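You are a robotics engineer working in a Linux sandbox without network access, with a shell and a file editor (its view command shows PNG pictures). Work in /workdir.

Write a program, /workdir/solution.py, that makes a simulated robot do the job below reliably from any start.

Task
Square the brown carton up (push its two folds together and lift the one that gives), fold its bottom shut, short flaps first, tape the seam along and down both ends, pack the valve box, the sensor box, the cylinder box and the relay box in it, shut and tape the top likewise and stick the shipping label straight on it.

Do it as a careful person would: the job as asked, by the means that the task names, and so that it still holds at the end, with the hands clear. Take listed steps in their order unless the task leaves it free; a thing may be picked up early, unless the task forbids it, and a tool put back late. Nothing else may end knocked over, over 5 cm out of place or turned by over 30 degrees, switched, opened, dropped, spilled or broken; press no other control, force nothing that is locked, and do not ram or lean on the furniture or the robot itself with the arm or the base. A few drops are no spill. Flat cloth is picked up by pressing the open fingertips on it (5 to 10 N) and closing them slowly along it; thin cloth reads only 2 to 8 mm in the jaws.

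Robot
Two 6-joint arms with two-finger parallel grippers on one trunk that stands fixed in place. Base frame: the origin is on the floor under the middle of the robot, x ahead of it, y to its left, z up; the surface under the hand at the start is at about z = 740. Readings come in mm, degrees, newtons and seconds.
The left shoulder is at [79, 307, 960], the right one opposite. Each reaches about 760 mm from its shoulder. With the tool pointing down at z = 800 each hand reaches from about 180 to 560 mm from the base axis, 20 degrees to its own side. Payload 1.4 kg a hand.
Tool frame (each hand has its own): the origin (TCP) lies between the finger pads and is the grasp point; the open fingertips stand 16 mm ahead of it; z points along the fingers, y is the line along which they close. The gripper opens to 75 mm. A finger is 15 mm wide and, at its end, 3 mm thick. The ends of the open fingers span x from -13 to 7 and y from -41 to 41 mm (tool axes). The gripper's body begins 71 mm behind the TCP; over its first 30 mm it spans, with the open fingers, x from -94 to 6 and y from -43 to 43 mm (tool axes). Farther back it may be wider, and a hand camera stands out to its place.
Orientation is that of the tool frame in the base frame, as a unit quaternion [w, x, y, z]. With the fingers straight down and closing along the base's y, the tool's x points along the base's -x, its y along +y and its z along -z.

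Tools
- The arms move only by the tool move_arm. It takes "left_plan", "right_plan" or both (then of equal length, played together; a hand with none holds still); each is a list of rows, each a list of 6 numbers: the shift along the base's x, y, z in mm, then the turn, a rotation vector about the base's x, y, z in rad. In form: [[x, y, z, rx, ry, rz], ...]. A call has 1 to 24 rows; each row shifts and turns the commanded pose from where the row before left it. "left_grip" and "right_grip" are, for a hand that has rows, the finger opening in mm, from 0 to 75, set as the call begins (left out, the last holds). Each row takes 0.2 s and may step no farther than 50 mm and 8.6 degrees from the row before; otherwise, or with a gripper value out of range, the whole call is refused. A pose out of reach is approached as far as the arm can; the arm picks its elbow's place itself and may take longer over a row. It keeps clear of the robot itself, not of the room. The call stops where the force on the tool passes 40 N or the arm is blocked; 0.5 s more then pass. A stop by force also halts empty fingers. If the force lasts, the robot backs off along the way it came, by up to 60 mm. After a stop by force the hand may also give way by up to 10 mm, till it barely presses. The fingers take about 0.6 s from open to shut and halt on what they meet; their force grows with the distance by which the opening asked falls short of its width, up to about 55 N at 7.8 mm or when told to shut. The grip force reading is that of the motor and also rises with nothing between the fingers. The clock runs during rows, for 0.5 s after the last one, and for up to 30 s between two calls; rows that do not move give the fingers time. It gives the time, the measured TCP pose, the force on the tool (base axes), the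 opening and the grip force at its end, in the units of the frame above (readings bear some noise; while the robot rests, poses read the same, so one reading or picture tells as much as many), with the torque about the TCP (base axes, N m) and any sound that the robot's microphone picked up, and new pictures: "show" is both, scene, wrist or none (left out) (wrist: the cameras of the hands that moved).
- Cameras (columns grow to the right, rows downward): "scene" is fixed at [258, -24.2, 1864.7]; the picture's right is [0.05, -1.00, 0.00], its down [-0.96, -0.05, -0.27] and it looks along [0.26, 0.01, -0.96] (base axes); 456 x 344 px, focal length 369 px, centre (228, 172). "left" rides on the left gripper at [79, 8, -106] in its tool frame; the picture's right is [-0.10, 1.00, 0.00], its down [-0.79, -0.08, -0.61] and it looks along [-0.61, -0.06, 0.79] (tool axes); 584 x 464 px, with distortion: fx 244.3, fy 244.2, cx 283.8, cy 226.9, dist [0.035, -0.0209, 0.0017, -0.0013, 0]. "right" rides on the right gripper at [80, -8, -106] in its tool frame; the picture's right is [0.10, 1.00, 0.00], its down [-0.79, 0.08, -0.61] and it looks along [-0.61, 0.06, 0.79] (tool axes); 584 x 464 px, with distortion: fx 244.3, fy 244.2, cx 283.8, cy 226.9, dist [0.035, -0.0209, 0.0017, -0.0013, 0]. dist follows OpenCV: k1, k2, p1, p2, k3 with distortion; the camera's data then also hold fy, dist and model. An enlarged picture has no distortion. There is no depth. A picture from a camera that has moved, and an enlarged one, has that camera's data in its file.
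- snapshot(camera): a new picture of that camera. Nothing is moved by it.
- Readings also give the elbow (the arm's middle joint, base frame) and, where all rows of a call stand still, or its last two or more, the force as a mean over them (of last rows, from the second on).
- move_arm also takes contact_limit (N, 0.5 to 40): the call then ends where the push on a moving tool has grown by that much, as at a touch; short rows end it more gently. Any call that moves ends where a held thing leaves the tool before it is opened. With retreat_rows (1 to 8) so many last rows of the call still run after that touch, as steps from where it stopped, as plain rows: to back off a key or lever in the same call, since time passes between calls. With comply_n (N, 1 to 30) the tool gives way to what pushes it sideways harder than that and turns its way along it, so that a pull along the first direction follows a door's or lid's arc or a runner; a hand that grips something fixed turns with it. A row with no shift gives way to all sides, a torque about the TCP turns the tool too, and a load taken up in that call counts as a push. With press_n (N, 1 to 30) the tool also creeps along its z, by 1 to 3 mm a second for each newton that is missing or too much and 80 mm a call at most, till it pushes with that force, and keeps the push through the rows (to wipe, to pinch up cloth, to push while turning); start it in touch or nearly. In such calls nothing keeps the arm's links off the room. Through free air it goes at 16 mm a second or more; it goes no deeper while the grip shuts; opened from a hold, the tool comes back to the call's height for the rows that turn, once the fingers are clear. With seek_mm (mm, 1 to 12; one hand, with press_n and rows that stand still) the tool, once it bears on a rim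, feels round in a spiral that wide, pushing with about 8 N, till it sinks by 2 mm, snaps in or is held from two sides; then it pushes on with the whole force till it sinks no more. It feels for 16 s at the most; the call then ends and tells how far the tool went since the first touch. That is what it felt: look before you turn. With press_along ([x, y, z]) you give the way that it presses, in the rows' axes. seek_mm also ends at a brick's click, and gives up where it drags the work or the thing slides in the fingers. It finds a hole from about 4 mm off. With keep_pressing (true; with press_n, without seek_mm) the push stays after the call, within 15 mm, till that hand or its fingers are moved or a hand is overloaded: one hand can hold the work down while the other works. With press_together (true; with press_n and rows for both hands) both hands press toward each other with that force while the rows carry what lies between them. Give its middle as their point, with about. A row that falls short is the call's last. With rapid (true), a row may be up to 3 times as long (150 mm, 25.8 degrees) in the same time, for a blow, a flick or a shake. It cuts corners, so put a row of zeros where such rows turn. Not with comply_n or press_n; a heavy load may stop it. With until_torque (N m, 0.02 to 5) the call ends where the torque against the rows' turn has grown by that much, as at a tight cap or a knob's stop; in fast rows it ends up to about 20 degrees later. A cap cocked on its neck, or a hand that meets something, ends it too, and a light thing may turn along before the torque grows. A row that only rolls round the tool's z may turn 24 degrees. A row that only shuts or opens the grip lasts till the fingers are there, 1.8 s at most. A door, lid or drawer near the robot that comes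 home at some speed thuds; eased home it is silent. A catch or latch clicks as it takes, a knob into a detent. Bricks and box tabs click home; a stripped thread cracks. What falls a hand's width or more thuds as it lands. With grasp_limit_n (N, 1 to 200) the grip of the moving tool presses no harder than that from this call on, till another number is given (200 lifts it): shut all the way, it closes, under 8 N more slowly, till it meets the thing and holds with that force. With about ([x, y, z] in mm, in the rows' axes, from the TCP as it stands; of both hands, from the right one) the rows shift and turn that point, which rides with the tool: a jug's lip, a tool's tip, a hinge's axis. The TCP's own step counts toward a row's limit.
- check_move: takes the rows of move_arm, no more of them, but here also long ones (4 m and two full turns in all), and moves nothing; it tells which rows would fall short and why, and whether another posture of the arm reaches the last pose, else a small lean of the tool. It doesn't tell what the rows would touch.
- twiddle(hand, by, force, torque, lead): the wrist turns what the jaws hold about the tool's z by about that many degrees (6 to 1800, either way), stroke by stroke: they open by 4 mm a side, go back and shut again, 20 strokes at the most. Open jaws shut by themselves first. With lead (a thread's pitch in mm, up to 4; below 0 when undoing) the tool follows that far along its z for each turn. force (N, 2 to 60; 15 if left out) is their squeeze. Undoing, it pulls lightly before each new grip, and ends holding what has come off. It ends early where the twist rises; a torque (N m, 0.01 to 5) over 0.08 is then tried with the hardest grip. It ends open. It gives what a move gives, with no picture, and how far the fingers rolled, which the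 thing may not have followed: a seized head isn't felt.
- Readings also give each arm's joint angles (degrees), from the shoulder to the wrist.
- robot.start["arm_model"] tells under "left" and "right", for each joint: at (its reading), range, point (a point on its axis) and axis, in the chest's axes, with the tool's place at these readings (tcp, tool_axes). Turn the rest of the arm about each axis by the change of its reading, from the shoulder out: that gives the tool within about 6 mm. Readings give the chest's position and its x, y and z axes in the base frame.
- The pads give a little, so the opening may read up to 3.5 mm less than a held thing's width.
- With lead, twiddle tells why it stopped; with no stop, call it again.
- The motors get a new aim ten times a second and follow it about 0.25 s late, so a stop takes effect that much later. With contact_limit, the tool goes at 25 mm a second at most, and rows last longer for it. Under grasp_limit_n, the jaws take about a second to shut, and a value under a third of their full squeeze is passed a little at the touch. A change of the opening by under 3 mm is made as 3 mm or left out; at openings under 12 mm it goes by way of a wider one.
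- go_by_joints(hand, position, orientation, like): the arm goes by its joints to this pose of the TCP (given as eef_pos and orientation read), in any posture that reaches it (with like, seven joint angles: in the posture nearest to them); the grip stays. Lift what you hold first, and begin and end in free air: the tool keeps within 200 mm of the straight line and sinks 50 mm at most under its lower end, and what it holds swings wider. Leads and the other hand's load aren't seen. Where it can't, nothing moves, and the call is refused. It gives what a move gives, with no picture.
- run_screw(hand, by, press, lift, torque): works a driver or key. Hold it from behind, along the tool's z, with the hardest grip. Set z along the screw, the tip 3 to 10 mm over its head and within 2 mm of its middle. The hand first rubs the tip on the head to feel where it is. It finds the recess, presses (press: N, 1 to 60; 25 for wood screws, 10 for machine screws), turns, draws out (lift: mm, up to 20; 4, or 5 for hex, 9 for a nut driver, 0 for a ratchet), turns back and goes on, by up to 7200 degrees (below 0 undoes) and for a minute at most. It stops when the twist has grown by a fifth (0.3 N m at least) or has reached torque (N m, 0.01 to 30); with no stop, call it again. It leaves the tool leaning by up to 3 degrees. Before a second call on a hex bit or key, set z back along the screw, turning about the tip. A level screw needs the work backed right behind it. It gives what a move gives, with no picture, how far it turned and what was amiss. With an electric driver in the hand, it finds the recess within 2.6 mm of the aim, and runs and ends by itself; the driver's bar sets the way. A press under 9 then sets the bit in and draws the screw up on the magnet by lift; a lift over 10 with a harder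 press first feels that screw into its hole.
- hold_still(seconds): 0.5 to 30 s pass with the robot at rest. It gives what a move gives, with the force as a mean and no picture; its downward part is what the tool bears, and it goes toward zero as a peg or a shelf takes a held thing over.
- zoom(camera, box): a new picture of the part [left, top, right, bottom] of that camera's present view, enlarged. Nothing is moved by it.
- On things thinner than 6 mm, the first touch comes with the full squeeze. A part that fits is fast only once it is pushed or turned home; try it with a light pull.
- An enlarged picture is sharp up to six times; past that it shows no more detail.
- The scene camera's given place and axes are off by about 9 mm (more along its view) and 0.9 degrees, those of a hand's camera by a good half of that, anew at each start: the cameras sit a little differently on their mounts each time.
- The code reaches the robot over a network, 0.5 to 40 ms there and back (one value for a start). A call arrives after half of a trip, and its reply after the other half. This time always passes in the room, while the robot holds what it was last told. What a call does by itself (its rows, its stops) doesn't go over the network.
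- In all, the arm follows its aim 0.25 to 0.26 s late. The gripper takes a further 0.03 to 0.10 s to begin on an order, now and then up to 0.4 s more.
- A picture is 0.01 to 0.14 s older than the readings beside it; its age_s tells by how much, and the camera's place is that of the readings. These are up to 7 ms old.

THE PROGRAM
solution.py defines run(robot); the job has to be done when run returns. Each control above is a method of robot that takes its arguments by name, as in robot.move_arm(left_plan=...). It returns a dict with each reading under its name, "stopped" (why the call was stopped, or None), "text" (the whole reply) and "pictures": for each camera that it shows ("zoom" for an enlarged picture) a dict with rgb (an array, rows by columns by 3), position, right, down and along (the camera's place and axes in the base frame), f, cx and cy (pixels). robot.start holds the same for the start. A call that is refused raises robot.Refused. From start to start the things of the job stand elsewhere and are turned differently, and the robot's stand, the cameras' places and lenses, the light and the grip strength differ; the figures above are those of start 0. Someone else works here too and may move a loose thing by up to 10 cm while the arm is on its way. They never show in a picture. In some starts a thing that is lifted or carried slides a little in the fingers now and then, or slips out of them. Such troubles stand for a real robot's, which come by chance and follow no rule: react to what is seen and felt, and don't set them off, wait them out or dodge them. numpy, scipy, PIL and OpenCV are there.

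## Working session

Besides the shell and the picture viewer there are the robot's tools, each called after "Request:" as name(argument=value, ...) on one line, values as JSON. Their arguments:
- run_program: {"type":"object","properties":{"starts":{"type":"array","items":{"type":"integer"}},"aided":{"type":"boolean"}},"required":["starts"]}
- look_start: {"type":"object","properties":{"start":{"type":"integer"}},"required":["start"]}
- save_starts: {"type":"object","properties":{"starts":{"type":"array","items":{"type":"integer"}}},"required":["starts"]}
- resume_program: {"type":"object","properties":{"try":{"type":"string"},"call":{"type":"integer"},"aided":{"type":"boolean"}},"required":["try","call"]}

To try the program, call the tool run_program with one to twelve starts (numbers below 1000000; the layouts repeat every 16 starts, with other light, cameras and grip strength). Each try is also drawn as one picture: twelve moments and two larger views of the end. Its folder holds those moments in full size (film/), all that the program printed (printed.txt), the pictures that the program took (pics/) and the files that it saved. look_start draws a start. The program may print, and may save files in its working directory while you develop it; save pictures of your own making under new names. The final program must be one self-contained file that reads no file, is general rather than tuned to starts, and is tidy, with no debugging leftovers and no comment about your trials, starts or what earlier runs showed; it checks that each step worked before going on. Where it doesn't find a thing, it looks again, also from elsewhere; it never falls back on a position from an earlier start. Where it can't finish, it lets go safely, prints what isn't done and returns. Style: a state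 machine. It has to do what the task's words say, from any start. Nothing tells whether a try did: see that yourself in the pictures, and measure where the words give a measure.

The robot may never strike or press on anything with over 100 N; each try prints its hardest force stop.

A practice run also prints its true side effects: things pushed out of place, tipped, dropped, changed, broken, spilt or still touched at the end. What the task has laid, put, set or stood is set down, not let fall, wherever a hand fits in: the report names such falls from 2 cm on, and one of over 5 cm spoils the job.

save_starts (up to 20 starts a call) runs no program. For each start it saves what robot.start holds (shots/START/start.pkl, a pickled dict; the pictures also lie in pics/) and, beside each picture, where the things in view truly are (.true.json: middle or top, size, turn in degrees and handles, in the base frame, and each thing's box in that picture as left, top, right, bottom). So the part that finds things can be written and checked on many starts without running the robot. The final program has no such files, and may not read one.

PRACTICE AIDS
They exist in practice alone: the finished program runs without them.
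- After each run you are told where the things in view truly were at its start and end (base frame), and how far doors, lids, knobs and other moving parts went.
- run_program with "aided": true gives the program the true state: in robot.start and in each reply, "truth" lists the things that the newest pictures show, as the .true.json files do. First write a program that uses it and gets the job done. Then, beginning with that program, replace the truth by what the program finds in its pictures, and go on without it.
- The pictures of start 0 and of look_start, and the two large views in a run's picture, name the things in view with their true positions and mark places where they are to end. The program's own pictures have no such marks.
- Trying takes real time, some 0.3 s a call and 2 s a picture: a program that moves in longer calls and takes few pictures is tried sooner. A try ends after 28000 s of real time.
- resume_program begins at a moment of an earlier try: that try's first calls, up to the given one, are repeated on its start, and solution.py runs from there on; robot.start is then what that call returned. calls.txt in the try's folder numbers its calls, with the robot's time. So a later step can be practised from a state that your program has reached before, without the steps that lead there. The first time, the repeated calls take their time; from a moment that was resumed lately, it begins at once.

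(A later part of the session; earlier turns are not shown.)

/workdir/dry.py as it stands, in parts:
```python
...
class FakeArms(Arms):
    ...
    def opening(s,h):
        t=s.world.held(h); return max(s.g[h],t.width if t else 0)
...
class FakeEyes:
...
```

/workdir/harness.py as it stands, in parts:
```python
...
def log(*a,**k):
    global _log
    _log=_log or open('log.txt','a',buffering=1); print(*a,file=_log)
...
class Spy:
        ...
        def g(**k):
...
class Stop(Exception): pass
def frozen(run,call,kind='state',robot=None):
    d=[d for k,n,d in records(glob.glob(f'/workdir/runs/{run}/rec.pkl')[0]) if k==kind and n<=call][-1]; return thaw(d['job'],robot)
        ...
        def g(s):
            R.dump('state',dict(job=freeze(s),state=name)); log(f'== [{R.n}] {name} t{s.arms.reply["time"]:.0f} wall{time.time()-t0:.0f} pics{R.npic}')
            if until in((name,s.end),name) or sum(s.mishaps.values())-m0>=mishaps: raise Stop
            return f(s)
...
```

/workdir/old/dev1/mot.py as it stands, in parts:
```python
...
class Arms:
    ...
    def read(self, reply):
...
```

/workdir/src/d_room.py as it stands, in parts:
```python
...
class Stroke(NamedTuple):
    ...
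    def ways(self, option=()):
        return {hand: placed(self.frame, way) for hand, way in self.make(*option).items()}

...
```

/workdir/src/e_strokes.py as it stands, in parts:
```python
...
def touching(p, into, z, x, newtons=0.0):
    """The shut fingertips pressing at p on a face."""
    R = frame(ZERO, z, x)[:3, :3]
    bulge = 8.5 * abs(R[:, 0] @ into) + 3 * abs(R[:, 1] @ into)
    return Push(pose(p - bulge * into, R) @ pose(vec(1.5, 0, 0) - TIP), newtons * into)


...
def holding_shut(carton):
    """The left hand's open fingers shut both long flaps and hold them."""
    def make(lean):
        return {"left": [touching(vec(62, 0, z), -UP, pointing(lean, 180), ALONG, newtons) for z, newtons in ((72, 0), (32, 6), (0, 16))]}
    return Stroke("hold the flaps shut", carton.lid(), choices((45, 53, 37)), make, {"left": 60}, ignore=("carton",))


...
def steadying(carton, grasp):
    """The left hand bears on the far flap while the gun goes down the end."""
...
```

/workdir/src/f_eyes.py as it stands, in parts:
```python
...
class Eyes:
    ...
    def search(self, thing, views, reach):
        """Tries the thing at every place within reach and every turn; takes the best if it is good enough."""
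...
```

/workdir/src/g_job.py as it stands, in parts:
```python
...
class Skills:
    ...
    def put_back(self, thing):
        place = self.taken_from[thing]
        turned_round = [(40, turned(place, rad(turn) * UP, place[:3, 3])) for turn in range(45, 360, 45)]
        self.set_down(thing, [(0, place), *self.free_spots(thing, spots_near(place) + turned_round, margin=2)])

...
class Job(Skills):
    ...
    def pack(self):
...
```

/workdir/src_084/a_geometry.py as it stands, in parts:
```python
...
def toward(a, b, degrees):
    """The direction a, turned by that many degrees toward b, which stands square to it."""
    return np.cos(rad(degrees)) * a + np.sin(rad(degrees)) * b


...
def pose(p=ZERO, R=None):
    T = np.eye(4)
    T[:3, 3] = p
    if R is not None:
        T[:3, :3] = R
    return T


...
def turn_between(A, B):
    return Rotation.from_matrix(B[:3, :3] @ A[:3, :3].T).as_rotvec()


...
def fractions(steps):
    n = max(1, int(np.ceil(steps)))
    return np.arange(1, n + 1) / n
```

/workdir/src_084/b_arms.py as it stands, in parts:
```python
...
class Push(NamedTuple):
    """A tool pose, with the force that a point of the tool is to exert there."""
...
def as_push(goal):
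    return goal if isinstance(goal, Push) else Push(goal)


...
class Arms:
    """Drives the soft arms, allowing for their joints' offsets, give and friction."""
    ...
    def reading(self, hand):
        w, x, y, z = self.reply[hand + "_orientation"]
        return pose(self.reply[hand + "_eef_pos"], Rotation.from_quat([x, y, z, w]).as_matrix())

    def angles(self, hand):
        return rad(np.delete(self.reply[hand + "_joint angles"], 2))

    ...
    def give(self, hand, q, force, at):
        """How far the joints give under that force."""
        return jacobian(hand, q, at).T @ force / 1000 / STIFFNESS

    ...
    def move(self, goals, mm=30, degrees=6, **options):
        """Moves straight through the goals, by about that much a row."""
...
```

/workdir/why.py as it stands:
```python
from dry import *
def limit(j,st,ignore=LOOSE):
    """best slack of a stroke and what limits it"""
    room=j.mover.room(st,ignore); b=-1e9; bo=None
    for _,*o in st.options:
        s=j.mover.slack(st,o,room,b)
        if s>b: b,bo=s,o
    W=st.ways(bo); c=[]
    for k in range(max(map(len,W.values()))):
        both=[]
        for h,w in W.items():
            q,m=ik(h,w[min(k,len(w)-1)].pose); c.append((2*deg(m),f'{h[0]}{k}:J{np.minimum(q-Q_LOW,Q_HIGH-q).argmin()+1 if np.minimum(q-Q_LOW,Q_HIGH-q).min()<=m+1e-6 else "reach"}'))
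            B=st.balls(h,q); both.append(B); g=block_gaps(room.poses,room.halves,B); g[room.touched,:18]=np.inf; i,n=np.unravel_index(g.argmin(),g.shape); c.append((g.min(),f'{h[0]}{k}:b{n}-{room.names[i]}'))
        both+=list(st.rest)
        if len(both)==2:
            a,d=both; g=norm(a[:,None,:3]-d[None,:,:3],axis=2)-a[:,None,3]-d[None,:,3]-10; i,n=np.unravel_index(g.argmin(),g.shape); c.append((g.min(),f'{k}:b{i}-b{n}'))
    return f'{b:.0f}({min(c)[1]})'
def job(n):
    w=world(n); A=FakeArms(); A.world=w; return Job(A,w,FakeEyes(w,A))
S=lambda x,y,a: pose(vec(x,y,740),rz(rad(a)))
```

```bash
cd /workdir && sed -n '176,177p' runs/087_start2/calls.txt | cut -c1-600; cat > t2.py <<'E'
from why import *
from harness import frozen
import re,glob
def defl(A,h,g):
    q=ik(h,g.pose)[0]; d=A.give(h,q,g.force,g.at); T=fk(h,q+d); return f'{norm(T[:3,3]-g.pose[:3,3]):.0f}mm {deg(norm(turn_between(T,g.pose))):.1f}d {deg(d)[3:]}'
for r in sorted(glob.glob('runs/087*')):
    L=open(r+'/log.txt').read(); r=r[5:]
    for m in re.finditer(r'\[(\d+)\] look l cpu[^\n]*\n([^\n]*)\n([^\n]*)\n([^\n]*)\n',L):
        nxt=m[2]+m[3]; 
        if '] tape t' in nxt and 'hold_' not in nxt:
            j=frozen(r,int(m[1]),'look'); g=steadying(j.carton,j.gun.grasp).ways(j.chosen)['left'][-1]
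            print(r,m[1],'steady',j.chosen,defl(j.arms,'left',g),'| old',defl(j.arms,'left',g._replace(force=-18*UP)),'BLOCKED'*('blocked' in nxt))
        elif 'hold_flaps' in nxt and ('blocked' in nxt+m[4] or r[-1] in '45'):
            j=frozen(r,int(m[1]),'look'); g=holding_shut(j.carton).ways(j.chosen)['left'][-1]
            print(r,m[1],'hold',j.chosen,defl(j.arms,'left',g),'BLOCKED'*('blocked' in nxt+m[4]))
E
./py t2.py
```

```text
176 267.2 s move_arm
177 267.9 s move_arm
087_start0 238 steady [55, 62, 130, 25] 125mm 22.7d [ 7.1 16.4 -2.3] | old 122mm 22.0d [ 5.2 17.  -1.7] 
087_start0 556 steady [70, 62, 140, 25] 125mm 23.3d [ 9.1 15.3 -2.2] | old 119mm 22.3d [ 7.4 15.9 -1.7] 
087_start10 190 steady [40, 62, 130, 25] 129mm 23.2d [ 8.1 15.7 -2.3] | old 125mm 22.5d [ 6.3 16.5 -1.7] 
087_start10 543 steady [70, 62, 130, 25] 125mm 22.0d [ 5.  17.5 -2.3] | old 120mm 21.1d [ 3.2 17.8 -1.7] 
087_start15 163 hold [45] 130mm 24.2d [13.7 -0.6 -0. ] 
087_start15 187 steady [40, 62, 130, 25] 135mm 24.3d [10.3 14.2 -2.3] | old 132mm 23.5d [ 8.5 15.3 -1.7] 
087_start15 223 hold [45] 130mm 24.2d [13.7 -0.6  0. ] 
087_start15 247 steady [40, 62, 130, 25] 135mm 24.4d [10.6 14.  -2.3] | old 132mm 23.7d [ 8.8 15.1 -1.7] BLOCKED
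087_start15 303 hold [45] 130mm 24.2d [13.8 -0.   0. ] BLOCKED
087_start15 348 hold [45] 129mm 24.2d [13.8 -0.   0. ] 
087_start15 372 steady [40, 62, 130, 25] 133mm 23.6d [ 8.6 15.4 -2.3] | old 130mm 22.8d [ 6.8 16.3 -1.7] BLOCKED
087_start2 175 steady [40, 62, 130, 25] 133mm 23.4d [ 8.2 15.7 -2.3] | old 130mm 22.7d [ 6.4 16.5 -1.7] BLOCKED
087_start2 264 steady [40, 62, 130, 25] 136mm 23.9d [ 9.2 15.  -2.3] | old 133mm 23.2d [ 7.3 16.  -1.7] BLOCKED
087_start3 214 steady [40, 62, 130, 25] 128mm 23.6d [ 9.3 15.  -2.3] | old 124mm 22.8d [ 7.4 15.9 -1.7] 
087_start3 500 steady [40, 62, 140, 25] 136mm 24.4d [10.3 14.4 -2.2] | old 130mm 23.3d [ 8.6 15.2 -1.7] 
087_start4 182 hold [45] 133mm 24.5d [13.8 -0.3 -0. ] 
087_start4 206 steady [40, 62, 130, 25] 140mm 24.4d [ 9.9 14.5 -2.3] | old 137mm 23.6d [ 8.1 15.5 -1.7] BLOCKED
087_start4 240 hold [45] 133mm 24.5d [13.7 -0.3  0. ] 
087_start4 263 steady [40, 62, 130, 25] 140mm 24.6d [10.3 14.2 -2.3] | old 137mm 23.8d [ 8.4 15.3 -1.7] BLOCKED
087_start4 319 hold [45] 133mm 24.4d [13.7 -0.6  0. ] BLOCKED
087_start5 151 hold [45] 128mm 24.1d [13.8 -0.2  0. ] 
087_start5 175 steady [40, 62, 130, 25] 131mm 23.8d [ 9.3 14.9 -2.3] | old 128mm 23.0d [ 7.5 15.9 -1.7] 
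087_start5 478 hold [45] 134mm 23.9d [13.7  0.7  0. ] 
087_start5 503 steady [40, 62, 140, 25] 140mm 24.9d [11.1 13.8 -2.2] | old 134mm 23.8d [ 9.4 14.7 -1.7] BLOCKED
087_start5 549 hold [45] 133mm 23.9d [13.7  0.4 -0. ] BLOCKED
087_start5 594 hold [45] 133mm 23.8d [13.7  0.5  0. ] BLOCKED
087_start5 639 hold [45] 133mm 23.8d [13.7  0.6  0. ] BLOCKED
087_start7 191 steady [40, 62, 130, 25] 137mm 24.3d [ 9.9 14.5 -2.3] | old 134mm 23.5d [ 8.1 15.5 -1.7] BLOCKED
087_start7 270 steady [40, 62, 130, 25] 139mm 24.4d [10.  14.4 -2.3] | old 136mm 23.6d [ 8.1 15.5 -1.7] BLOCKED
087_start8 201 steady [40, 62, 130, 25] 135mm 24.5d [10.7 13.9 -2.3] | old 131mm 23.7d [ 8.9 15.1 -1.7] BLOCKED
087_start8 269 hold [45] 130mm 24.3d [13.7 -0.4  0. ] BLOCKED
087_start9 227 steady [40, 62, 130, 25] 133mm 23.9d [ 9.4 14.9 -2.3] | old 130mm 23.1d [ 7.6 15.8 -1.7] 
087_start9 538 steady [55, 62, 130, 25] 132mm 22.8d [ 6.5 16.7 -2.3] | old 127mm 21.9d [ 4.7 17.3 -1.7] 
```

```bash
cd /workdir && cat > t2.py <<'E'
from why import *
from harness import frozen
def fake(r,c,kind):
    j=frozen(r,c,kind); A=FakeArms(); A.world=j.world; A.goal=j.arms.goal; A.g={h:j.arms.opening(h) for h in SIDE}; j.arms=j.mover.arms=A; j.eyes=FakeEyes(j.world,A)
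    def play(paths,*a,**k):
        for i,T in enumerate(paths['right']): q,m=ik('right',as_push(T).pose); print(i+1,deg(q),as_push(T).pose[:3,3],round(deg(m)))
        raise SystemExit
    A.play=play; return j
for f in (lambda:fake('087_start0',382,'state').pack(),lambda:(j:=fake('087_start2',186,'look')).put_back(j.gun)):
    try: f()
    except SystemExit: print()
E
./py t2.py
cat > solution.py <<'E'
import sys; sys.path.insert(0,'/workdir')
from harness import *
def run(robot):
    R=Spy(robot); A=Arms(R); h='left'
    def P(n,up=0): return touching(vec(470,450,740+up),-UP,toward(-UP,AHEAD,50),-AHEAD,n)
    def state(tag):
        log(tag,f't{A.reply["time"]:.1f}','sent-read',(fk(h,A.sent[h])[:3,3]-A.reading(h)[:3,3]).round(1),deg(A.sent[h]-A.angles(h)).round(1),'lead',deg(A.lead[h]).round(1))
    def sync(up=60):
        T=P(0,up).pose; q=ik(h,T)[0]; x,y,z,w=Rotation.from_matrix(T[:3,:3]).as_quat()
        A.reply=R.go_by_joints(hand=h,position=T[:3,3].tolist(),orientation=[w,x,y,z],like=A.reply[h+'_joint angles']); A.sent[h]=q; A.goal[h]=Push(T); state('sync')
    A.move({h:P(0,60)},grip={h:0}); state('free')
    for k,(n,rows,hold) in enumerate([(16,3,0),(16,4,0),(16,6,0),(16,3,1),(16,3,3),(6,1,8),(8,2,8),(10,2,8),(12,2,8),(14,3,8),(20,4,0)]):
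        A.move({h:P(0,30)})
        try:
            A.play({h:[P(0,15),P(0)]+[P(n*t) for t in fractions(rows)]+[P(n)]*hold}); state(f'ok {n} {rows} {hold}'); A.move({h:[P(0),P(0,60)]}); state('up')
        except Trouble as e:
            state(f'BLOCKED {n} {rows} {hold}'); A.move({h:P(0,40)}); state('est'); sync(); A.move({h:P(0,90)}); A.move({h:P(0,60)}); state('down')
E
```

```text
1 [-69.8  10.4  91.9  75.3  88.2 -69.7] [ 146.4 -612.2  984.2] 13
2 [-67.8  13.2  83.8  75.9  84.7 -67.4] [ 178.6 -632.7 1002.8] 12
3 [-64.5  17.8  70.9  76.7  79.1 -63.8] [ 231.4 -657.1 1034.9] 11
4 [-60.7  23.2  55.9  77.7  72.7 -59.7] [ 292.8 -671.9 1075.1] 10
5 [-57.5  27.7  43.   78.6  67.1 -56.1] [ 343.1 -672.5 1111. ] 7
6 [-55.4  30.6  34.9  79.1  63.6 -53.8] [ 372.6 -667.1 1133.6] 3
7 [-54.4  32.1  30.6  79.4  61.8 -52.6] [ 387.1 -662.6 1145.3] 1
8 [-51.8  32.9  30.8  79.3  62.5 -51.7] [ 403.2 -651.2 1137.9] 1
9 [-48.5  33.9  31.   79.1  63.4 -50.6] [ 423.  -635.5 1128.5] 1
10 [-44.   35.3  31.3  78.8  64.7 -49. ] [ 449.1 -611.6 1115.3] 2
11 [-37.8  37.2  31.6  78.5  66.4 -46.8] [ 481.6 -575.5 1097.4] 2
12 [-29.9  39.5  32.1  78.   68.6 -44. ] [ 517.1 -523.7 1074.4] 2
13 [-20.6  42.4  32.6  77.5  71.3 -40.8] [ 549.4 -455.6 1047. ] 2
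14 [-10.2  45.6  33.2  76.9  74.1 -37.1] [ 571.4 -374.1 1016.8] 3
15 [  0.5  48.8  33.9  76.3  77.1 -33.4] [ 577.6 -286.3  985.6] 3
16 [ 10.9  52.   34.5  75.8  80.  -29.7] [ 567.2 -201.6  955.7] 3
17 [ 20.2  54.8  35.   75.2  82.6 -26.4] [ 544.4 -127.9  929. ] 3
18 [ 28.1  57.2  35.5  74.8  84.8 -23.7] [515.8 -69.9 906.8] 4
19 [ 34.3  59.1  35.8  74.4  86.6 -21.5] [488.  -27.8 889.5] 4
20 [ 38.8  60.5  36.1  74.2  87.8 -19.9] [464.6   1.  876.9] 4
21 [ 42.1  61.5  36.3  74.   88.7 -18.8] [446.5  20.4 867.9] 4
22 [ 44.7  62.3  36.4  73.9  89.5 -17.9] [431.4  34.8 860.9] 4
23 [ 44.6  61.7  38.4  73.3  89.5 -14.5] [426.9  32.4 857.7] 5
24 [44.4 60.3 42.7 72.1 89.6 -7. ] [416.5  27.2 850.6] 7
25 [44.1 58.5 48.5 70.5 89.8  3. ] [402.4  20.3 841.5] 10
26 [43.9 57.1 52.9 69.2 89.9 10.5] [391.9  15.3 834.9] 12
27 [43.8 56.5 54.8 68.7 90.  13.8] [387.2  13.  832. ] 13

1 [ 61.8 -11.4 129.7 -14.5 129.  -45.5] [ 348.9  -16.1 1084.1] 45
2 [ 59.4 -10.1 125.5 -10.5 127.6 -42.8] [ 362.6  -17.8 1092.4] 49
3 [ 55.8  -8.3 119.4  -4.7 125.6 -38.8] [ 382.2  -22.5 1104.5] 46
4 [ 50.8  -5.8 110.9   3.3 122.8 -33.4] [ 407.9  -33.5 1121. ] 41
5 [ 44.6  -2.6 100.3  13.4 119.3 -26.6] [ 436.7  -53.8 1141.4] 36
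6 [ 37.5   1.   88.1  24.9 115.2 -18.8] [ 463.2  -84.7 1163.8] 30
7 [ 30.    4.7  75.4  37.  111.  -10.6] [ 481.6 -123.5 1185.5] 24
8 [ 22.9   8.3  63.2  48.6 107.   -2.8] [ 489.3 -164.1 1204.1] 18
9 [ 16.7  11.5  52.5  58.7 103.5   4.1] [ 487.9 -200.2 1218.2] 12
10 [ 11.7  14.   44.1  66.7 100.7   9.5] [ 481.7 -228.3 1227.8] 8
11 [ 8.2 15.8 38.  72.5 98.7 13.4] [ 474.5 -247.8 1233.7] 5
12 [ 5.7 17.  33.8 76.5 97.3 16.1] [ 468.4 -260.5 1237.3] 3
13 [ 3.9 18.  30.6 79.4 96.3 18.1] [ 463.3 -269.6 1239.7] 1
14 [ 3.  18.9 30.8 79.1 95.9 19.8] [ 469.3 -273.4 1233.4] 1
15 [ 2.  20.  31.  78.8 95.5 21.8] [ 476.  -278.  1226.1] 1
16 [ 0.7 21.3 31.2 78.5 95.  24.2] [ 484.1 -284.1 1216.9] 2
17 [-0.9 23.  31.5 78.  94.3 27.2] [ 493.9 -292.3 1205. ] 2
18 [-2.9 25.1 31.9 77.4 93.5 31.1] [ 505.6 -303.4 1189.8] 2
19 [-5.4 27.7 32.3 76.6 92.5 35.8] [ 518.8 -318.1 1170.9] 2
20 [-8.3 30.8 32.8 75.8 91.3 41.2] [ 532.6 -336.9 1148.1] 2
21 [-11.6  34.2  33.4  74.8  89.9  47.4] [ 546.  -360.  1121.5] 3
22 [-15.1  38.   34.   73.7  88.5  54.2] [ 557.5 -387.2 1091.7] 3
23 [-18.9  41.9  34.7  72.6  86.9  61.4] [ 566.  -417.5 1059.3] 3
24 [-22.7  45.9  35.3  71.5  85.4  68.6] [ 570.5 -449.7 1025.3] 4
25 [-26.4  49.9  36.   70.4  83.8  75.7] [ 570.6 -482.2  991.1] 4
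26 [-30.   53.6  36.6  69.3  82.4  82.5] [ 566.6 -513.1  957.8] 4
27 [-33.3  57.1  37.2  68.3  81.   88.7] [ 559.5 -541.2  926.8] 5
28 [-36.2  60.1  37.7  67.5  79.8  94.2] [ 550.3 -565.3  898.9] 5
29 [-38.6  62.7  38.2  66.7  78.8  98.9] [ 540.4 -585.2  874.8] 5
30 [-40.6  64.8  38.5  66.1  78.  102.7] [ 530.9 -600.9  854.9] 5
31 [-42.3  66.5  38.8  65.7  77.3 105.8] [ 522.5 -612.9  838.9] 5
32 [-43.5  67.9  39.   65.3  76.8 108.2] [ 515.2 -622.   826.2] 5
33 [-44.5  68.9  39.2  65.   76.4 110.1] [ 509.1 -629.1  816. ] 6
34 [-45.4  69.9  39.4  64.7  76.  111.8] [ 503.5 -635.1  807. ] 6
```

Request:
run_program(starts=[4], aided=true)

```text
start 4: the program ran to its end; ended at 56 s after 40 calls; force stops 2, the hardest at 40 N; side effects: none; picture: runs/088_start4/film.png
truly, at the start (base frame, mm): brown carton middle [497.0, -312.0, 742.0], turned -100.0 degrees; valve box middle [637.0, 125.0, 758.0], turned -9.0 degrees; brown carton inside top [453.0, -304.0, 818.0], turned -100.0 degrees; sensor box middle [434.0, -104.0, 754.0], turned 175.0 degrees; cylinder box middle [419.0, 43.0, 756.0], turned 44.0 degrees; relay box middle [402.0, 166.0, 757.0], turned -60.0 degrees; shipping label middle [535.0, -37.0, 815.0], turned -102.0 degrees; brown carton left bottom flap middle [419.0, -263.0, 748.0], turned to 0.0 degrees (shut 90.0, open 0.0); brown carton front bottom flap middle [409.0, -297.0, 742.0], turned to 0.0 degrees (shut 90.0, open 0.0); brown carton left wall middle [503.0, -278.0, 748.0], turned to 2.0 degrees (shut 90.0, open 0.0); brown carton back bottom flap middle [383.0, -444.0, 751.0], turned to 0.0 degrees (shut 90.0, open 0.0); brown carton back wall middle [470.0, -460.0, 751.0], turned to 178.0 degrees (shut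 90.0, open 0.0); brown carton left top flap middle [586.0, -293.0, 748.0], turned to 0.0 degrees (shut 90.0, open 0.0); brown carton front top flap middle [584.0, -328.0, 742.0], turned to 0.0 degrees (shut 90.0, open 0.0); label feeder middle [565.0, -43.0, 777.0], turned -102.0 degrees; red scrap tray middle [570.0, 650.0, 752.0], turned -90.0 degrees
truly, at the end (base frame, mm): brown carton middle [497.0, -312.0, 742.0], turned -100.0 degrees; valve box middle [637.0, 125.0, 758.0], turned -9.0 degrees; brown carton inside top [453.0, -304.0, 818.0], turned -100.0 degrees; sensor box middle [434.0, -104.0, 754.0], turned 175.0 degrees; cylinder box middle [419.0, 43.0, 756.0], turned 44.0 degrees; relay box middle [402.0, 166.0, 757.0], turned -60.0 degrees; shipping label middle [535.0, -37.0, 815.0], turned -102.0 degrees; red scrap tray middle [570.0, 650.0, 752.0], turned -90.0 degrees; brown carton left bottom flap middle [419.0, -263.0, 748.0], turned to 0.0 degrees (shut 90.0, open 0.0); brown carton front bottom flap middle [409.0, -297.0, 742.0], turned to 0.0 degrees (shut 90.0, open 0.0); brown carton left wall middle [503.0, -278.0, 748.0], turned to 2.0 degrees (shut 90.0, open 0.0); brown carton back bottom flap middle [383.0, -444.0, 751.0], turned to 0.0 degrees (shut 90.0, open 0.0); brown carton back wall middle [470.0, -460.0, 751.0], turned to 178.0 degrees (shut 90.0, open 0.0); brown carton left top flap middle [586.0, -293.0, 748.0], turned to 0.0 degrees (shut 90.0, open 0.0); brown carton front top flap middle [584.0, -328.0, 742.0], turned to 0.0 degrees (shut 90.0, open 0.0); label feeder middle [565.0, -43.0, 777.0], turned -102.0 degrees
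truly, parts that move: brown carton left bottom flap turns from 90 (shut) to 0 (open) degrees: 0 at the start, 0 to 0 on the way, 0 at the end; brown carton front bottom flap turns from 90 (shut) to 0 (open) degrees: 0 at the start, 0 to 0 on the way, 0 at the end; brown carton left wall turns from 90 (shut) to 0 (open) degrees: 2 at the start, 2 to 2 on the way, 2 at the end; brown carton back bottom flap turns from 90 (shut) to 0 (open) degrees: 0 at the start, 0 to 0 on the way, 0 at the end; brown carton back wall turns from 90 (shut) to 0 (open) degrees: 178 at the start, 178 to 178 on the way, 178 at the end; brown carton left top flap turns from 90 (shut) to 0 (open) degrees: 0 at the start, 0 to 0 on the way, 0 at the end; brown carton front top flap turns from 90 (shut) to 0 (open) degrees: 0 at the start, 0 to 0 on the way, 0 at the end
```

```bash
cd /workdir && ./lg 088_start4 | cut -c1-170; cat runs/088_start4/printed.txt | tail -5
```

```text
free t2.4 sent-read [-3.4 -2.3 -5.9] [-0.1 0.6 0.9 -1.2 -0.3 0.8] lead [-0.2 0.8 0.6 -0.6 -0.4 0.4]
ok 16 3 0 t4.7 sent-read [-81.2 -32.9 -61.7] [0 5 3 11.5 2.5 0.3] lead [-0.2 0.8 0 -0.6 -0.4 0.4]
up t6.4 sent-read [2.3 1.6 7] [-0.1 -0.9 0 -0.3 -0.2 0.2] lead [-0.2 -0.8 -0.6 0.6 -0.4 0.4]
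 [6] !move_arm: stopped in row 4 (left hand): the force on the tool passed its limit at 40 N (the readings are from after the stop); the commanded pose is now the measure
BLOCKED 16 4 0 t8.4 sent-read [0 0 0] [0 0 0 0 0 0] lead [0 0 0 0 0 0]
est t9.4 sent-read [3.6 0 8.4] [0.3 -1.1 -0.4 0.8 0.1 0] lead [0.2 -0.8 -0.6 0.6 0.4 -0.4]
sync t10.2 sent-read [1.5 0.4 5.9] [0 -0.9 -0.5 1.2 -0.3 0.2] lead [0.2 -0.8 -0.6 0.6 0.4 -0.4]
down t11.7 sent-read [-2.5 -0.9 -6.5] [0 0.9 0.3 -0.5 -0.1 -0.1] lead [0.2 0.8 0.6 -0.6 0.4 -0.4]
ok 16 6 0 t14.6 sent-read [-80.2 -31.5 -62.2] [0.1 5.3 2.6 11.6 2.8 -0.2] lead [0.2 0.8 0 -0.6 0.4 -0.4]
up t16.3 sent-read [2.8 0.2 5.7] [0.3 -0.7 -0.3 0.2 0.2 0] lead [0.2 -0.8 -0.6 0.6 0.4 -0.4]
ok 16 3 1 t18.8 sent-read [-80 -30.6 -61.9] [0.1 5.3 2.5 11.7 3 -0.1] lead [0.2 0.8 0 -0.6 0.4 -0.4]
up t20.6 sent-read [3.8 1.7 6.5] [0.2 -0.6 -0.5 0 0.3 0.1] lead [0.2 -0.8 -0.6 0.6 0.4 -0.4]
ok 16 3 3 t23.5 sent-read [-80.2 -31.1 -62.2] [0.2 5.2 2.5 11.7 3.1 0] lead [0.2 0.8 0 -0.6 0.4 -0.4]
up t25.2 sent-read [2.9 1.7 6.1] [0.1 -0.7 -0.5 0.4 0.3 0] lead [0.2 -0.8 -0.6 0.6 0.4 -0.4]
 [21] !move_arm: stopped in row 4 (left hand): the force on the tool passed its limit at 40 N (the readings are from after the stop); the commanded pose is now the measur
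BLOCKED 6 1 8 t27.2 sent-read [0 0 0] [0.1 0 0 -0.1 0 0.1] lead [0 0 0 0 0 0]
est t28.1 sent-read [4.7 -0.5 8.3] [0.1 -0.9 -0.4 0.4 -0.6 0.3] lead [0.2 -0.8 -0.6 0.6 -0.4 0.4]
sync t28.9 sent-read [2.1 1.2 5.7] [-0.1 -0.8 -0.5 0.9 -0.3 0] lead [0.2 -0.8 -0.6 0.6 -0.4 0.4]
down t30.4 sent-read [-2.8 -2.6 -7.5] [0.1 1 0.4 -0.7 -0.3 0.2] lead [0.2 0.8 0.6 -0.6 -0.4 0.4]
ok 8 2 8 t34.1 sent-read [-35.5 -15.2 -35.2] [0.1 3 1.1 5.3 1.1 0.1] lead [0.2 0.8 0 -0.6 -0.4 0.4]
up t35.5 sent-read [2.6 -0.2 6.7] [0.1 -0.8 -0.4 0.6 -0.2 0.2] lead [0.2 -0.8 -0.6 0.6 -0.4 0.4]
ok 10 2 8 t39.2 sent-read [-47.7 -19.7 -43] [0.2 3.4 1.7 6.9 1.7 0.1] lead [0.2 0.8 0 -0.6 -0.4 0.4]
up t40.5 sent-read [3.9 0.3 6.8] [0.2 -0.7 -0.5 0.2 -0.1 0.1] lead [0.2 -0.8 -0.6 0.6 -0.4 0.4]
ok 12 2 8 t44.2 sent-read [-56.3 -23.3 -49.8] [0.2 4.1 1.7 8.5 2.1 0] lead [0.2 0.8 0 -0.6 -0.4 0.4]
up t45.8 sent-read [3.7 0.3 6.2] [0.2 -0.6 -0.8 0.9 0 0.1] lead [0.2 -0.8 -0.6 0.6 -0.4 0.4]
ok 14 3 8 t49.7 sent-read [-67.6 -27.5 -55.7] [0.2 4.6 2.1 10 2.4 0.1] lead [0.2 0.8 0 -0.6 -0.4 0.4]
up t51.2 sent-read [3.3 0.1 6.5] [0.3 -0.7 -0.3 0 0.2 0.2] lead [0.2 -0.8 -0.6 0.6 -0.4 0.4]
ok 20 4 0 t53.7 sent-read [-102.4 -42.9 -71.9] [0.4 6.3 3.4 14.7 3.6 0.2] lead [0.2 0.8 0 -0.6 -0.4 0.4]
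up t55.5 sent-read [3.5 0.4 6.2] [0.3 -0.7 -0.2 -0.1 0.2 0.3] lead [0.2 -0.8 -0.6 0.6 -0.4 0.4]
```

```bash
cd /workdir && cat > far.py <<'E'
"""far.py run-prefix...: the far long flap's pushes as N/got/true/lever"""
import re,glob,sys
for f in sorted(g for a in sys.argv[1:] for g in glob.glob(f'runs/{a}*/log.txt')):
    for sec in open(f).read().split('== ['):
        if '] fold_long_flaps ' in sec.split('\n')[0]:
            out=[]; tr='0'
            for l in sec.split('\n'):
                m=re.search(r'push t\d+ L.* N([\d.]+) got(\d+) lever(\d+)',l)
                if m:
                    t=re.search(r' bb(\d+)' if 'roll0' not in l and 'roll-0' not in l and 'roll1 ' not in l and 'roll-1 ' not in l else r' ft(\d+)',l); tr=t[1] if t else tr
                    out.append(f'{float(m[1]):.0f}/{m[2]}/{tr}/{m[3]}')
            if out: print(f[5:16],sec.split(']')[0],len(out),*out[-7:])
E
./py far.py 085 086 087
```

```text
085_start13 133 8 4/21/16/61 5/25/19/60 6/28/20/60 7/33/24/60 8/43/37/60 9/68/69/77 8/113/28/78
085_start13 172 10 4/52/55/63 5/60/62/62 6/64/66/59 7/69/71/59 8/76/78/57 9/88/90/60 9/89/90/62
085_start14 104 10 6/30/20/60 7/32/21/59 8/42/33/61 9/53/47/60 10/67/66/63 10/88/90/62 9/90/90/64
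085_start15 115 11 7/31/21/60 8/41/31/62 9/52/45/61 10/66/63/58 10/83/83/57 10/92/91/60 10/92/91/62
085_start4/ 139 10 6/25/18/67 7/32/24/67 8/45/39/68 9/68/67/67 8/85/87/62 8/88/91/60 8/90/91/61
085_start6/ 135 10 6/26/20/61 7/30/24/62 8/43/40/62 9/55/54/61 9/77/80/64 9/88/91/62 9/89/91/60
085_start7/ 141 10 6/30/21/62 7/33/23/62 8/44/35/63 9/55/50/63 9/75/75/67 9/91/91/65 9/91/91/64
086_start12 123 11 7/35/28/69 8/49/46/68 8/61/60/57 9/65/65/52 10/70/71/53 11/88/91/61 11/91/91/61
086_start12 493 11 8/27/20/56 9/38/32/57 9/48/43/56 10/60/58/51 10/72/72/49 11/90/90/66 10/90/90/63
086_start13 119 11 7/35/28/62 8/42/36/61 9/52/48/60 10/61/60/56 10/75/75/57 10/90/91/61 10/90/91/59
086_start13 479 13 9/49/42/56 10/54/48/50 11/56/51/48 12/59/54/45 14/77/76/58 14/91/91/60 14/92/91/60
086_start14 124 11 7/36/31/67 8/48/45/66 8/56/55/62 9/68/68/54 10/83/84/54 10/89/90/55 10/90/90/56
086_start14 442 10 6/26/20/64 7/39/35/63 8/56/56/60 8/67/66/51 8/76/77/49 9/87/89/47 9/90/90/48
086_start15 114 12 8/36/26/59 10/45/38/59 10/51/45/55 11/62/58/54 12/80/80/52 12/90/91/55 12/92/91/56
086_start6/ 148 10 6/28/21/60 7/33/27/60 8/43/38/60 9/56/53/58 9/73/74/56 9/89/90/61 9/89/90/60
086_start6/ 448 11 8/35/29/60 8/48/44/59 8/57/54/51 9/63/61/47 10/73/73/49 11/90/90/56 10/91/90/58
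086_start7/ 132 11 7/31/21/59 8/44/35/58 9/45/37/53 10/45/39/53 12/59/55/52 12/85/87/59 11/91/91/61
087_start0/ 126 13 8/56/46/51 9/56/51/47 11/62/54/45 12/70/61/40 13/73/64/36 14/75/65/32 14/37/35/32
087_start0/ 169 10 4/50/53/60 5/53/58/58 6/60/64/57 7/65/69/56 8/74/77/57 9/87/91/56 9/87/91/60
087_start0/ 486 12 8/43/36/61 9/48/42/59 10/61/58/57 10/71/68/51 11/82/81/47 11/91/90/45 12/92/90/44
087_start10 120 11 7/32/24/63 8/46/41/62 9/51/46/53 10/55/53/51 11/70/70/51 11/90/91/64 10/90/91/60
087_start10 474 11 8/31/22/58 8/43/36/59 9/53/50/57 10/65/64/54 10/78/77/50 10/92/90/48 10/92/90/47
087_start15 116 12 9/45/38/62 9/50/41/52 10/48/44/46 12/54/52/46 12/78/80/57 12/90/91/63 12/92/91/61
087_start2/ 103 13 10/49/40/59 10/60/55/50 10/61/55/42 12/62/55/39 13/72/68/43 14/91/91/62 14/93/91/62
087_start3/ 145 11 7/30/21/61 8/44/38/63 9/52/49/54 10/56/54/50 11/66/67/50 11/88/91/65 11/90/91/64
087_start3/ 431 11 8/31/23/58 8/39/32/60 9/55/51/58 9/64/62/52 10/76/77/46 10/87/87/44 11/92/90/44
087_start4/ 121 11 7/35/28/67 8/45/40/67 9/50/46/55 10/59/55/55 10/72/71/54 11/90/90/59 10/91/91/58
087_start5/ 106 11 7/31/21/62 8/41/34/62 9/45/38/60 10/57/54/56 11/71/70/51 11/89/91/61 11/90/91/57
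087_start5/ 433 11 8/32/25/60 8/44/38/61 9/58/56/57 9/69/68/53 10/82/84/48 10/89/91/46 10/89/91/45
087_start7/ 109 12 8/42/36/59 9/45/39/54 10/50/45/53 11/59/55/52 12/77/77/53 12/91/91/60 12/92/91/58
087_start8/ 132 11 8/31/22/57 8/42/36/58 9/46/43/55 10/51/47/54 11/65/64/54 12/89/91/66 11/90/91/62
087_start9/ 128 13 9/53/47/51 10/57/52/45 11/57/53/44 12/63/60/43 13/82/84/57 13/90/91/61 13/75/80/64
087_start9/ 160 9 2/56/60/56 3/63/66/56 4/71/74/53 5/75/78/53 6/82/85/51 7/87/90/52 7/88/90/53
087_start9/ 469 11 8/30/26/60 8/41/38/58 9/47/46/57 10/59/60/54 10/80/80/51 10/89/90/46 10/90/90/44
```

```bash
cd /workdir && cp stub.py solution.py && cat stub.py && cat src/b_arms.py
```

```text
import sys; sys.path.insert(0,'/workdir')
from harness import play
def run(robot): play(robot,mishaps=4)
from a_geometry import *
# ---------------------------------------------------------------- the arms

SIDE = {"left": 1.0, "right": -1.0}
OTHER = {"left": "right", "right": "left"}
NOMINAL_BASE = {hand: vec(60, 300 * side, 960) for hand, side in SIDE.items()}
BASE = dict(NOMINAL_BASE)  # set right as the cameras learn where the arms truly stand
Q_LOW = rad([-148, -88, 2, -88, 2, -118])
Q_HIGH = rad([173, 118, 175, 88, 178, 118])
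UPPER, FORE, FORE_BEND, WRIST = 264.0, np.hypot(245, 60), np.arctan2(60, 245), 74.0
TCP_OFFSET = vec(44, 0, 166.3)
TOOL_AT_ZERO = ry(np.pi / 2)
TIP = vec(0, 0, 16)
STIFFNESS = vec(80, 80, 80, 10, 10, 10)  # N m per rad
FRICTION_LAG = rad([0.2, 0.75, 0.65, 0.62, 0.44, 0.4])


def chain(hand, q):
    """Elbow, two wrist points and the tool pose for six joint angles."""
    s = SIDE[hand]
    R = rz(-s * q[0])
    shoulder = BASE[hand] + 20 * R[:, 0]
    R = R @ ry(q[1])
    elbow = shoulder + UPPER * R[:, 2]
    R = R @ ry(q[2] - np.pi / 2)
    wrist = elbow + R @ vec(245, 0, 60)
    R = R @ ry(q[3])
    knuckle = wrist + WRIST * R[:, 0]
    R = R @ rz(s * (q[4] - np.pi / 2)) @ rx(-s * q[5]) @ TOOL_AT_ZERO
    return elbow, wrist, knuckle, pose(knuckle + R @ TCP_OFFSET, R)


def fk(hand, q):
    return chain(hand, q)[-1]


def ik(hand, T):
    """Joint angles for a tool pose, and their distance (rad) from the nearest limit; below 0 is out of reach."""
    s = SIDE[hand]
    w = T[:3, 3] - T[:3, :3] @ TCP_OFFSET - BASE[hand]
    swing = heading(w)
    M = rz(-swing) @ T[:3, :3] @ TOOL_AT_ZERO.T
    pitch = wrap(np.arctan2(-M[2, 0], M[0, 0]) - np.pi / 2) + np.pi / 2
    yaw = np.arcsin(min(1, max(-1, M[1, 0])))
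    roll = np.arctan2(-M[1, 2], M[1, 1])
    r = np.hypot(w[0], w[1]) - 20 - WRIST * np.cos(pitch)
    z = w[2] + WRIST * np.sin(pitch)
    c = (r * r + z * z - UPPER ** 2 - FORE ** 2) / (2 * UPPER * FORE)
    bend = np.arccos(min(1, max(-1, c)))
    lean = np.arctan2(r, z) - np.arctan2(FORE * np.sin(bend), UPPER + FORE * np.cos(bend))
    elbow = bend + FORE_BEND
    q = vec(-s * swing, lean, elbow, pitch - lean - elbow + np.pi / 2, np.pi / 2 + s * yaw, -s * roll)
    return q, min((q - Q_LOW).min(), (Q_HIGH - q).min(), 0.5 * (bend - 0.25) if c < 1 else 0.875 - c)


def joint_twists(hand, q):
    """How the hand moves (shift of the origin, turn) per rad of each joint."""
    s = SIDE[hand]
    elbow, wrist, knuckle, T = chain(hand, q)
    base, R = BASE[hand], rz(-s * q[0])
    axes = [-s * UP, R[:, 1], R[:, 1], R[:, 1], s * cross(knuckle - wrist, R[:, 1]) / WRIST, -s * T[:3, 2]]
    return np.hstack([np.cross([base, base + 20 * R[:, 0], elbow, wrist, knuckle, knuckle], axes), axes]).T


def jacobian(hand, q, point):
    """Motion (mm per rad of each joint) of a point given in the tool frame."""
    twists = joint_twists(hand, q)
    return twists[:3] + np.cross(twists[3:].T, apply(fk(hand, q), point)).T


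def fingertips(p, z, x=None, y=None):
    """The tool pose that has the fingertips at p."""
    return frame(p, z, x, y) @ pose(-TIP)


class Push(NamedTuple):
    """A tool pose, with the force that a point of the tool is to exert there."""
    pose: np.ndarray
    force: np.ndarray = ZERO
    at: np.ndarray = TIP


def as_push(goal):
    return goal if isinstance(goal, Push) else Push(goal)


def placed(W, way):
    return [Push(W @ goal.pose, W[:3, :3] @ goal.force, goal.at) for goal in map(as_push, way)]


class Arms:
    """Drives the soft arms, allowing for their joints' offsets, give and friction."""

    def __init__(self, robot):
        BASE.update(NOMINAL_BASE)
        self.robot = robot
        self.offset = {h: np.zeros(6) for h in SIDE}
        self.lead = {h: np.zeros(6) for h in SIDE}
        self.weight = {h: (0.0, ZERO) for h in SIDE}
        self.reply = robot.start
        self.sent, self.goal = {}, {}
        for hand in SIDE:
            self.start_afresh(hand)

    def reading(self, hand):
        w, x, y, z = self.reply[hand + "_orientation"]
        return pose(self.reply[hand + "_eef_pos"], Rotation.from_quat([x, y, z, w]).as_matrix())

    def angles(self, hand):
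        return rad(np.delete(self.reply[hand + "_joint angles"], 2))

    def q(self, hand):
        return self.angles(hand) + self.offset[hand]

    def now(self, hand):
        return fk(hand, self.q(hand))

    def tip(self, hand):
        return apply(self.now(hand), TIP)

    def opening(self, hand):
        return self.reply[hand + "_opening"]

    def pinching(self, hand):
        return self.opening(hand) > 1 and self.reply[hand + "_finger_force"] > 5

    def aim(self, hand):
        return self.goal[hand].pose

    def lag(self, hand):
        """What the hand's working point falls short of its goal."""
        goal = self.goal[hand]
        return apply(goal.pose, goal.at) - apply(self.now(hand), goal.at)

    def start_afresh(self, hand):
        """Takes it that the hand, free of outside force, has got to where it was told."""
        self.sent[hand] = ik(hand, shifted(self.reading(hand), BASE[hand] - NOMINAL_BASE[hand]))[0] + self.lead[hand]
        self.ease(hand)

    def ease(self, hand):
        self.goal[hand] = Push(self.now(hand))

    def give(self, hand, q, force, at):
        """How far the joints give under that force."""
        return jacobian(hand, q, at).T @ force / 1000 / STIFFNESS

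    def allowance(self, hand, q):
        newtons, at = self.weight[hand]
        return self.give(hand, q, newtons * UP, at) + self.lead[hand] - self.offset[hand]

    def exerted(self, hand, at=TIP):
        """The force that this point of the tool exerts, from how far the joints have given."""
        q = self.q(hand)
        given = self.sent[hand] - self.allowance(hand, q) - q
        return np.linalg.lstsq(np.array([self.give(hand, q, e, at) / FRICTION_LAG for e in np.eye(3)]).T, given / FRICTION_LAG, rcond=None)[0]

    def command(self, hand, goal):
        """The joint angles to ask for, so that the tool gets to the goal."""
        q, margin = ik(hand, goal.pose)
        before, margin_before = ik(hand, self.aim(hand))
        require(margin > min(margin_before, 0) - 0.05, f"the {hand} arm cannot reach")
        self.lead[hand] = np.clip(self.lead[hand] + 8 * (q - before), -FRICTION_LAG, FRICTION_LAG)
        self.goal[hand] = goal
        q = np.clip(q + self.give(hand, q, goal.force, goal.at) + self.allowance(hand, q), Q_LOW, Q_HIGH)
        q[2] = max(q[2], FORE_BEND + 0.2)
        return q

    def play(self, paths, grip=None, rapid=False, **options):
        """Plays goals, a row for each, both hands in step."""
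        limit = (90, 24) if rapid else (49, 8.4)
        rows = {h: [] for h in paths}
        sent, kept = dict(self.sent), (dict(self.goal), dict(self.lead))
        try:
            for k in range(max(map(len, paths.values()))):
                asked = {h: self.command(h, as_push(path[min(k, len(path) - 1)])) for h, path in paths.items()}
                legs = {h: (fk(h, sent[h]), fk(h, asked[h])) for h in paths}
                n = len(fractions(max(span(*leg, *limit) for leg in legs.values())))
                for h, (A, B) in legs.items():
                    rows[h] += [(np.r_[B[:3, 3] - A[:3, 3], turn_between(A, B)] / n).tolist()] * n
                sent.update(asked)
        except Trouble:
            self.goal, self.lead = kept
            raise
        self.sent = sent
        options.update({h + "_grip": float(opening) for h, opening in (grip or {}).items()}, **({"rapid": True} if rapid else {}))
        self.heard = ""
        for first in range(0, max(map(len, rows.values())), 24):
            self.reply = self.robot.move_arm(**{h + "_plan": r[first:first + 24] for h, r in rows.items()}, **options)
            text = self.reply["text"]
            self.heard += "".join(line for line in text.splitlines() if line.startswith("heard"))
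            if self.reply["stopped"] or "out of reach" in text:
                for hand in paths:
                    self.lead[hand] = np.zeros(6)
                    self.start_afresh(hand)
                raise Trouble(f"the arm was stopped ({self.reply['stopped'] or 'out of reach'})")

    def move(self, goals, mm=30, degrees=6, **options):
        """Moves straight through the goals, by about that much a row."""
        goals = {h: [as_push(g) for g in (way if isinstance(way, list) else [way])] for h, way in goals.items()}
        paths = {h: [self.goal[h]] for h in goals}
        for k in range(max(map(len, goals.values()))):
            legs = {h: (paths[h][-1], way[min(k, len(way) - 1)]) for h, way in goals.items()}
            steps = max(max(span(a.pose, b.pose, mm, degrees), norm(b.force - a.force) / 5) for a, b in legs.values())
            for h, (a, b) in legs.items():
                at = b.at if b.force.any() else a.at
                paths[h] += [Push(blend(a.pose, b.pose, t), a.force + t * (b.force - a.force), at) for t in fractions(steps)[:-1]] + [b]
        self.play({h: path[1:] for h, path in paths.items()}, **options)

    def grip(self, hand, opening, newtons=200):
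        self.play({hand: [self.goal[hand]]}, {hand: opening}, grasp_limit_n=newtons)
        return self.opening(hand)

    def wait(self, seconds=0.5):
        self.reply = self.robot.hold_still(seconds=seconds)
```

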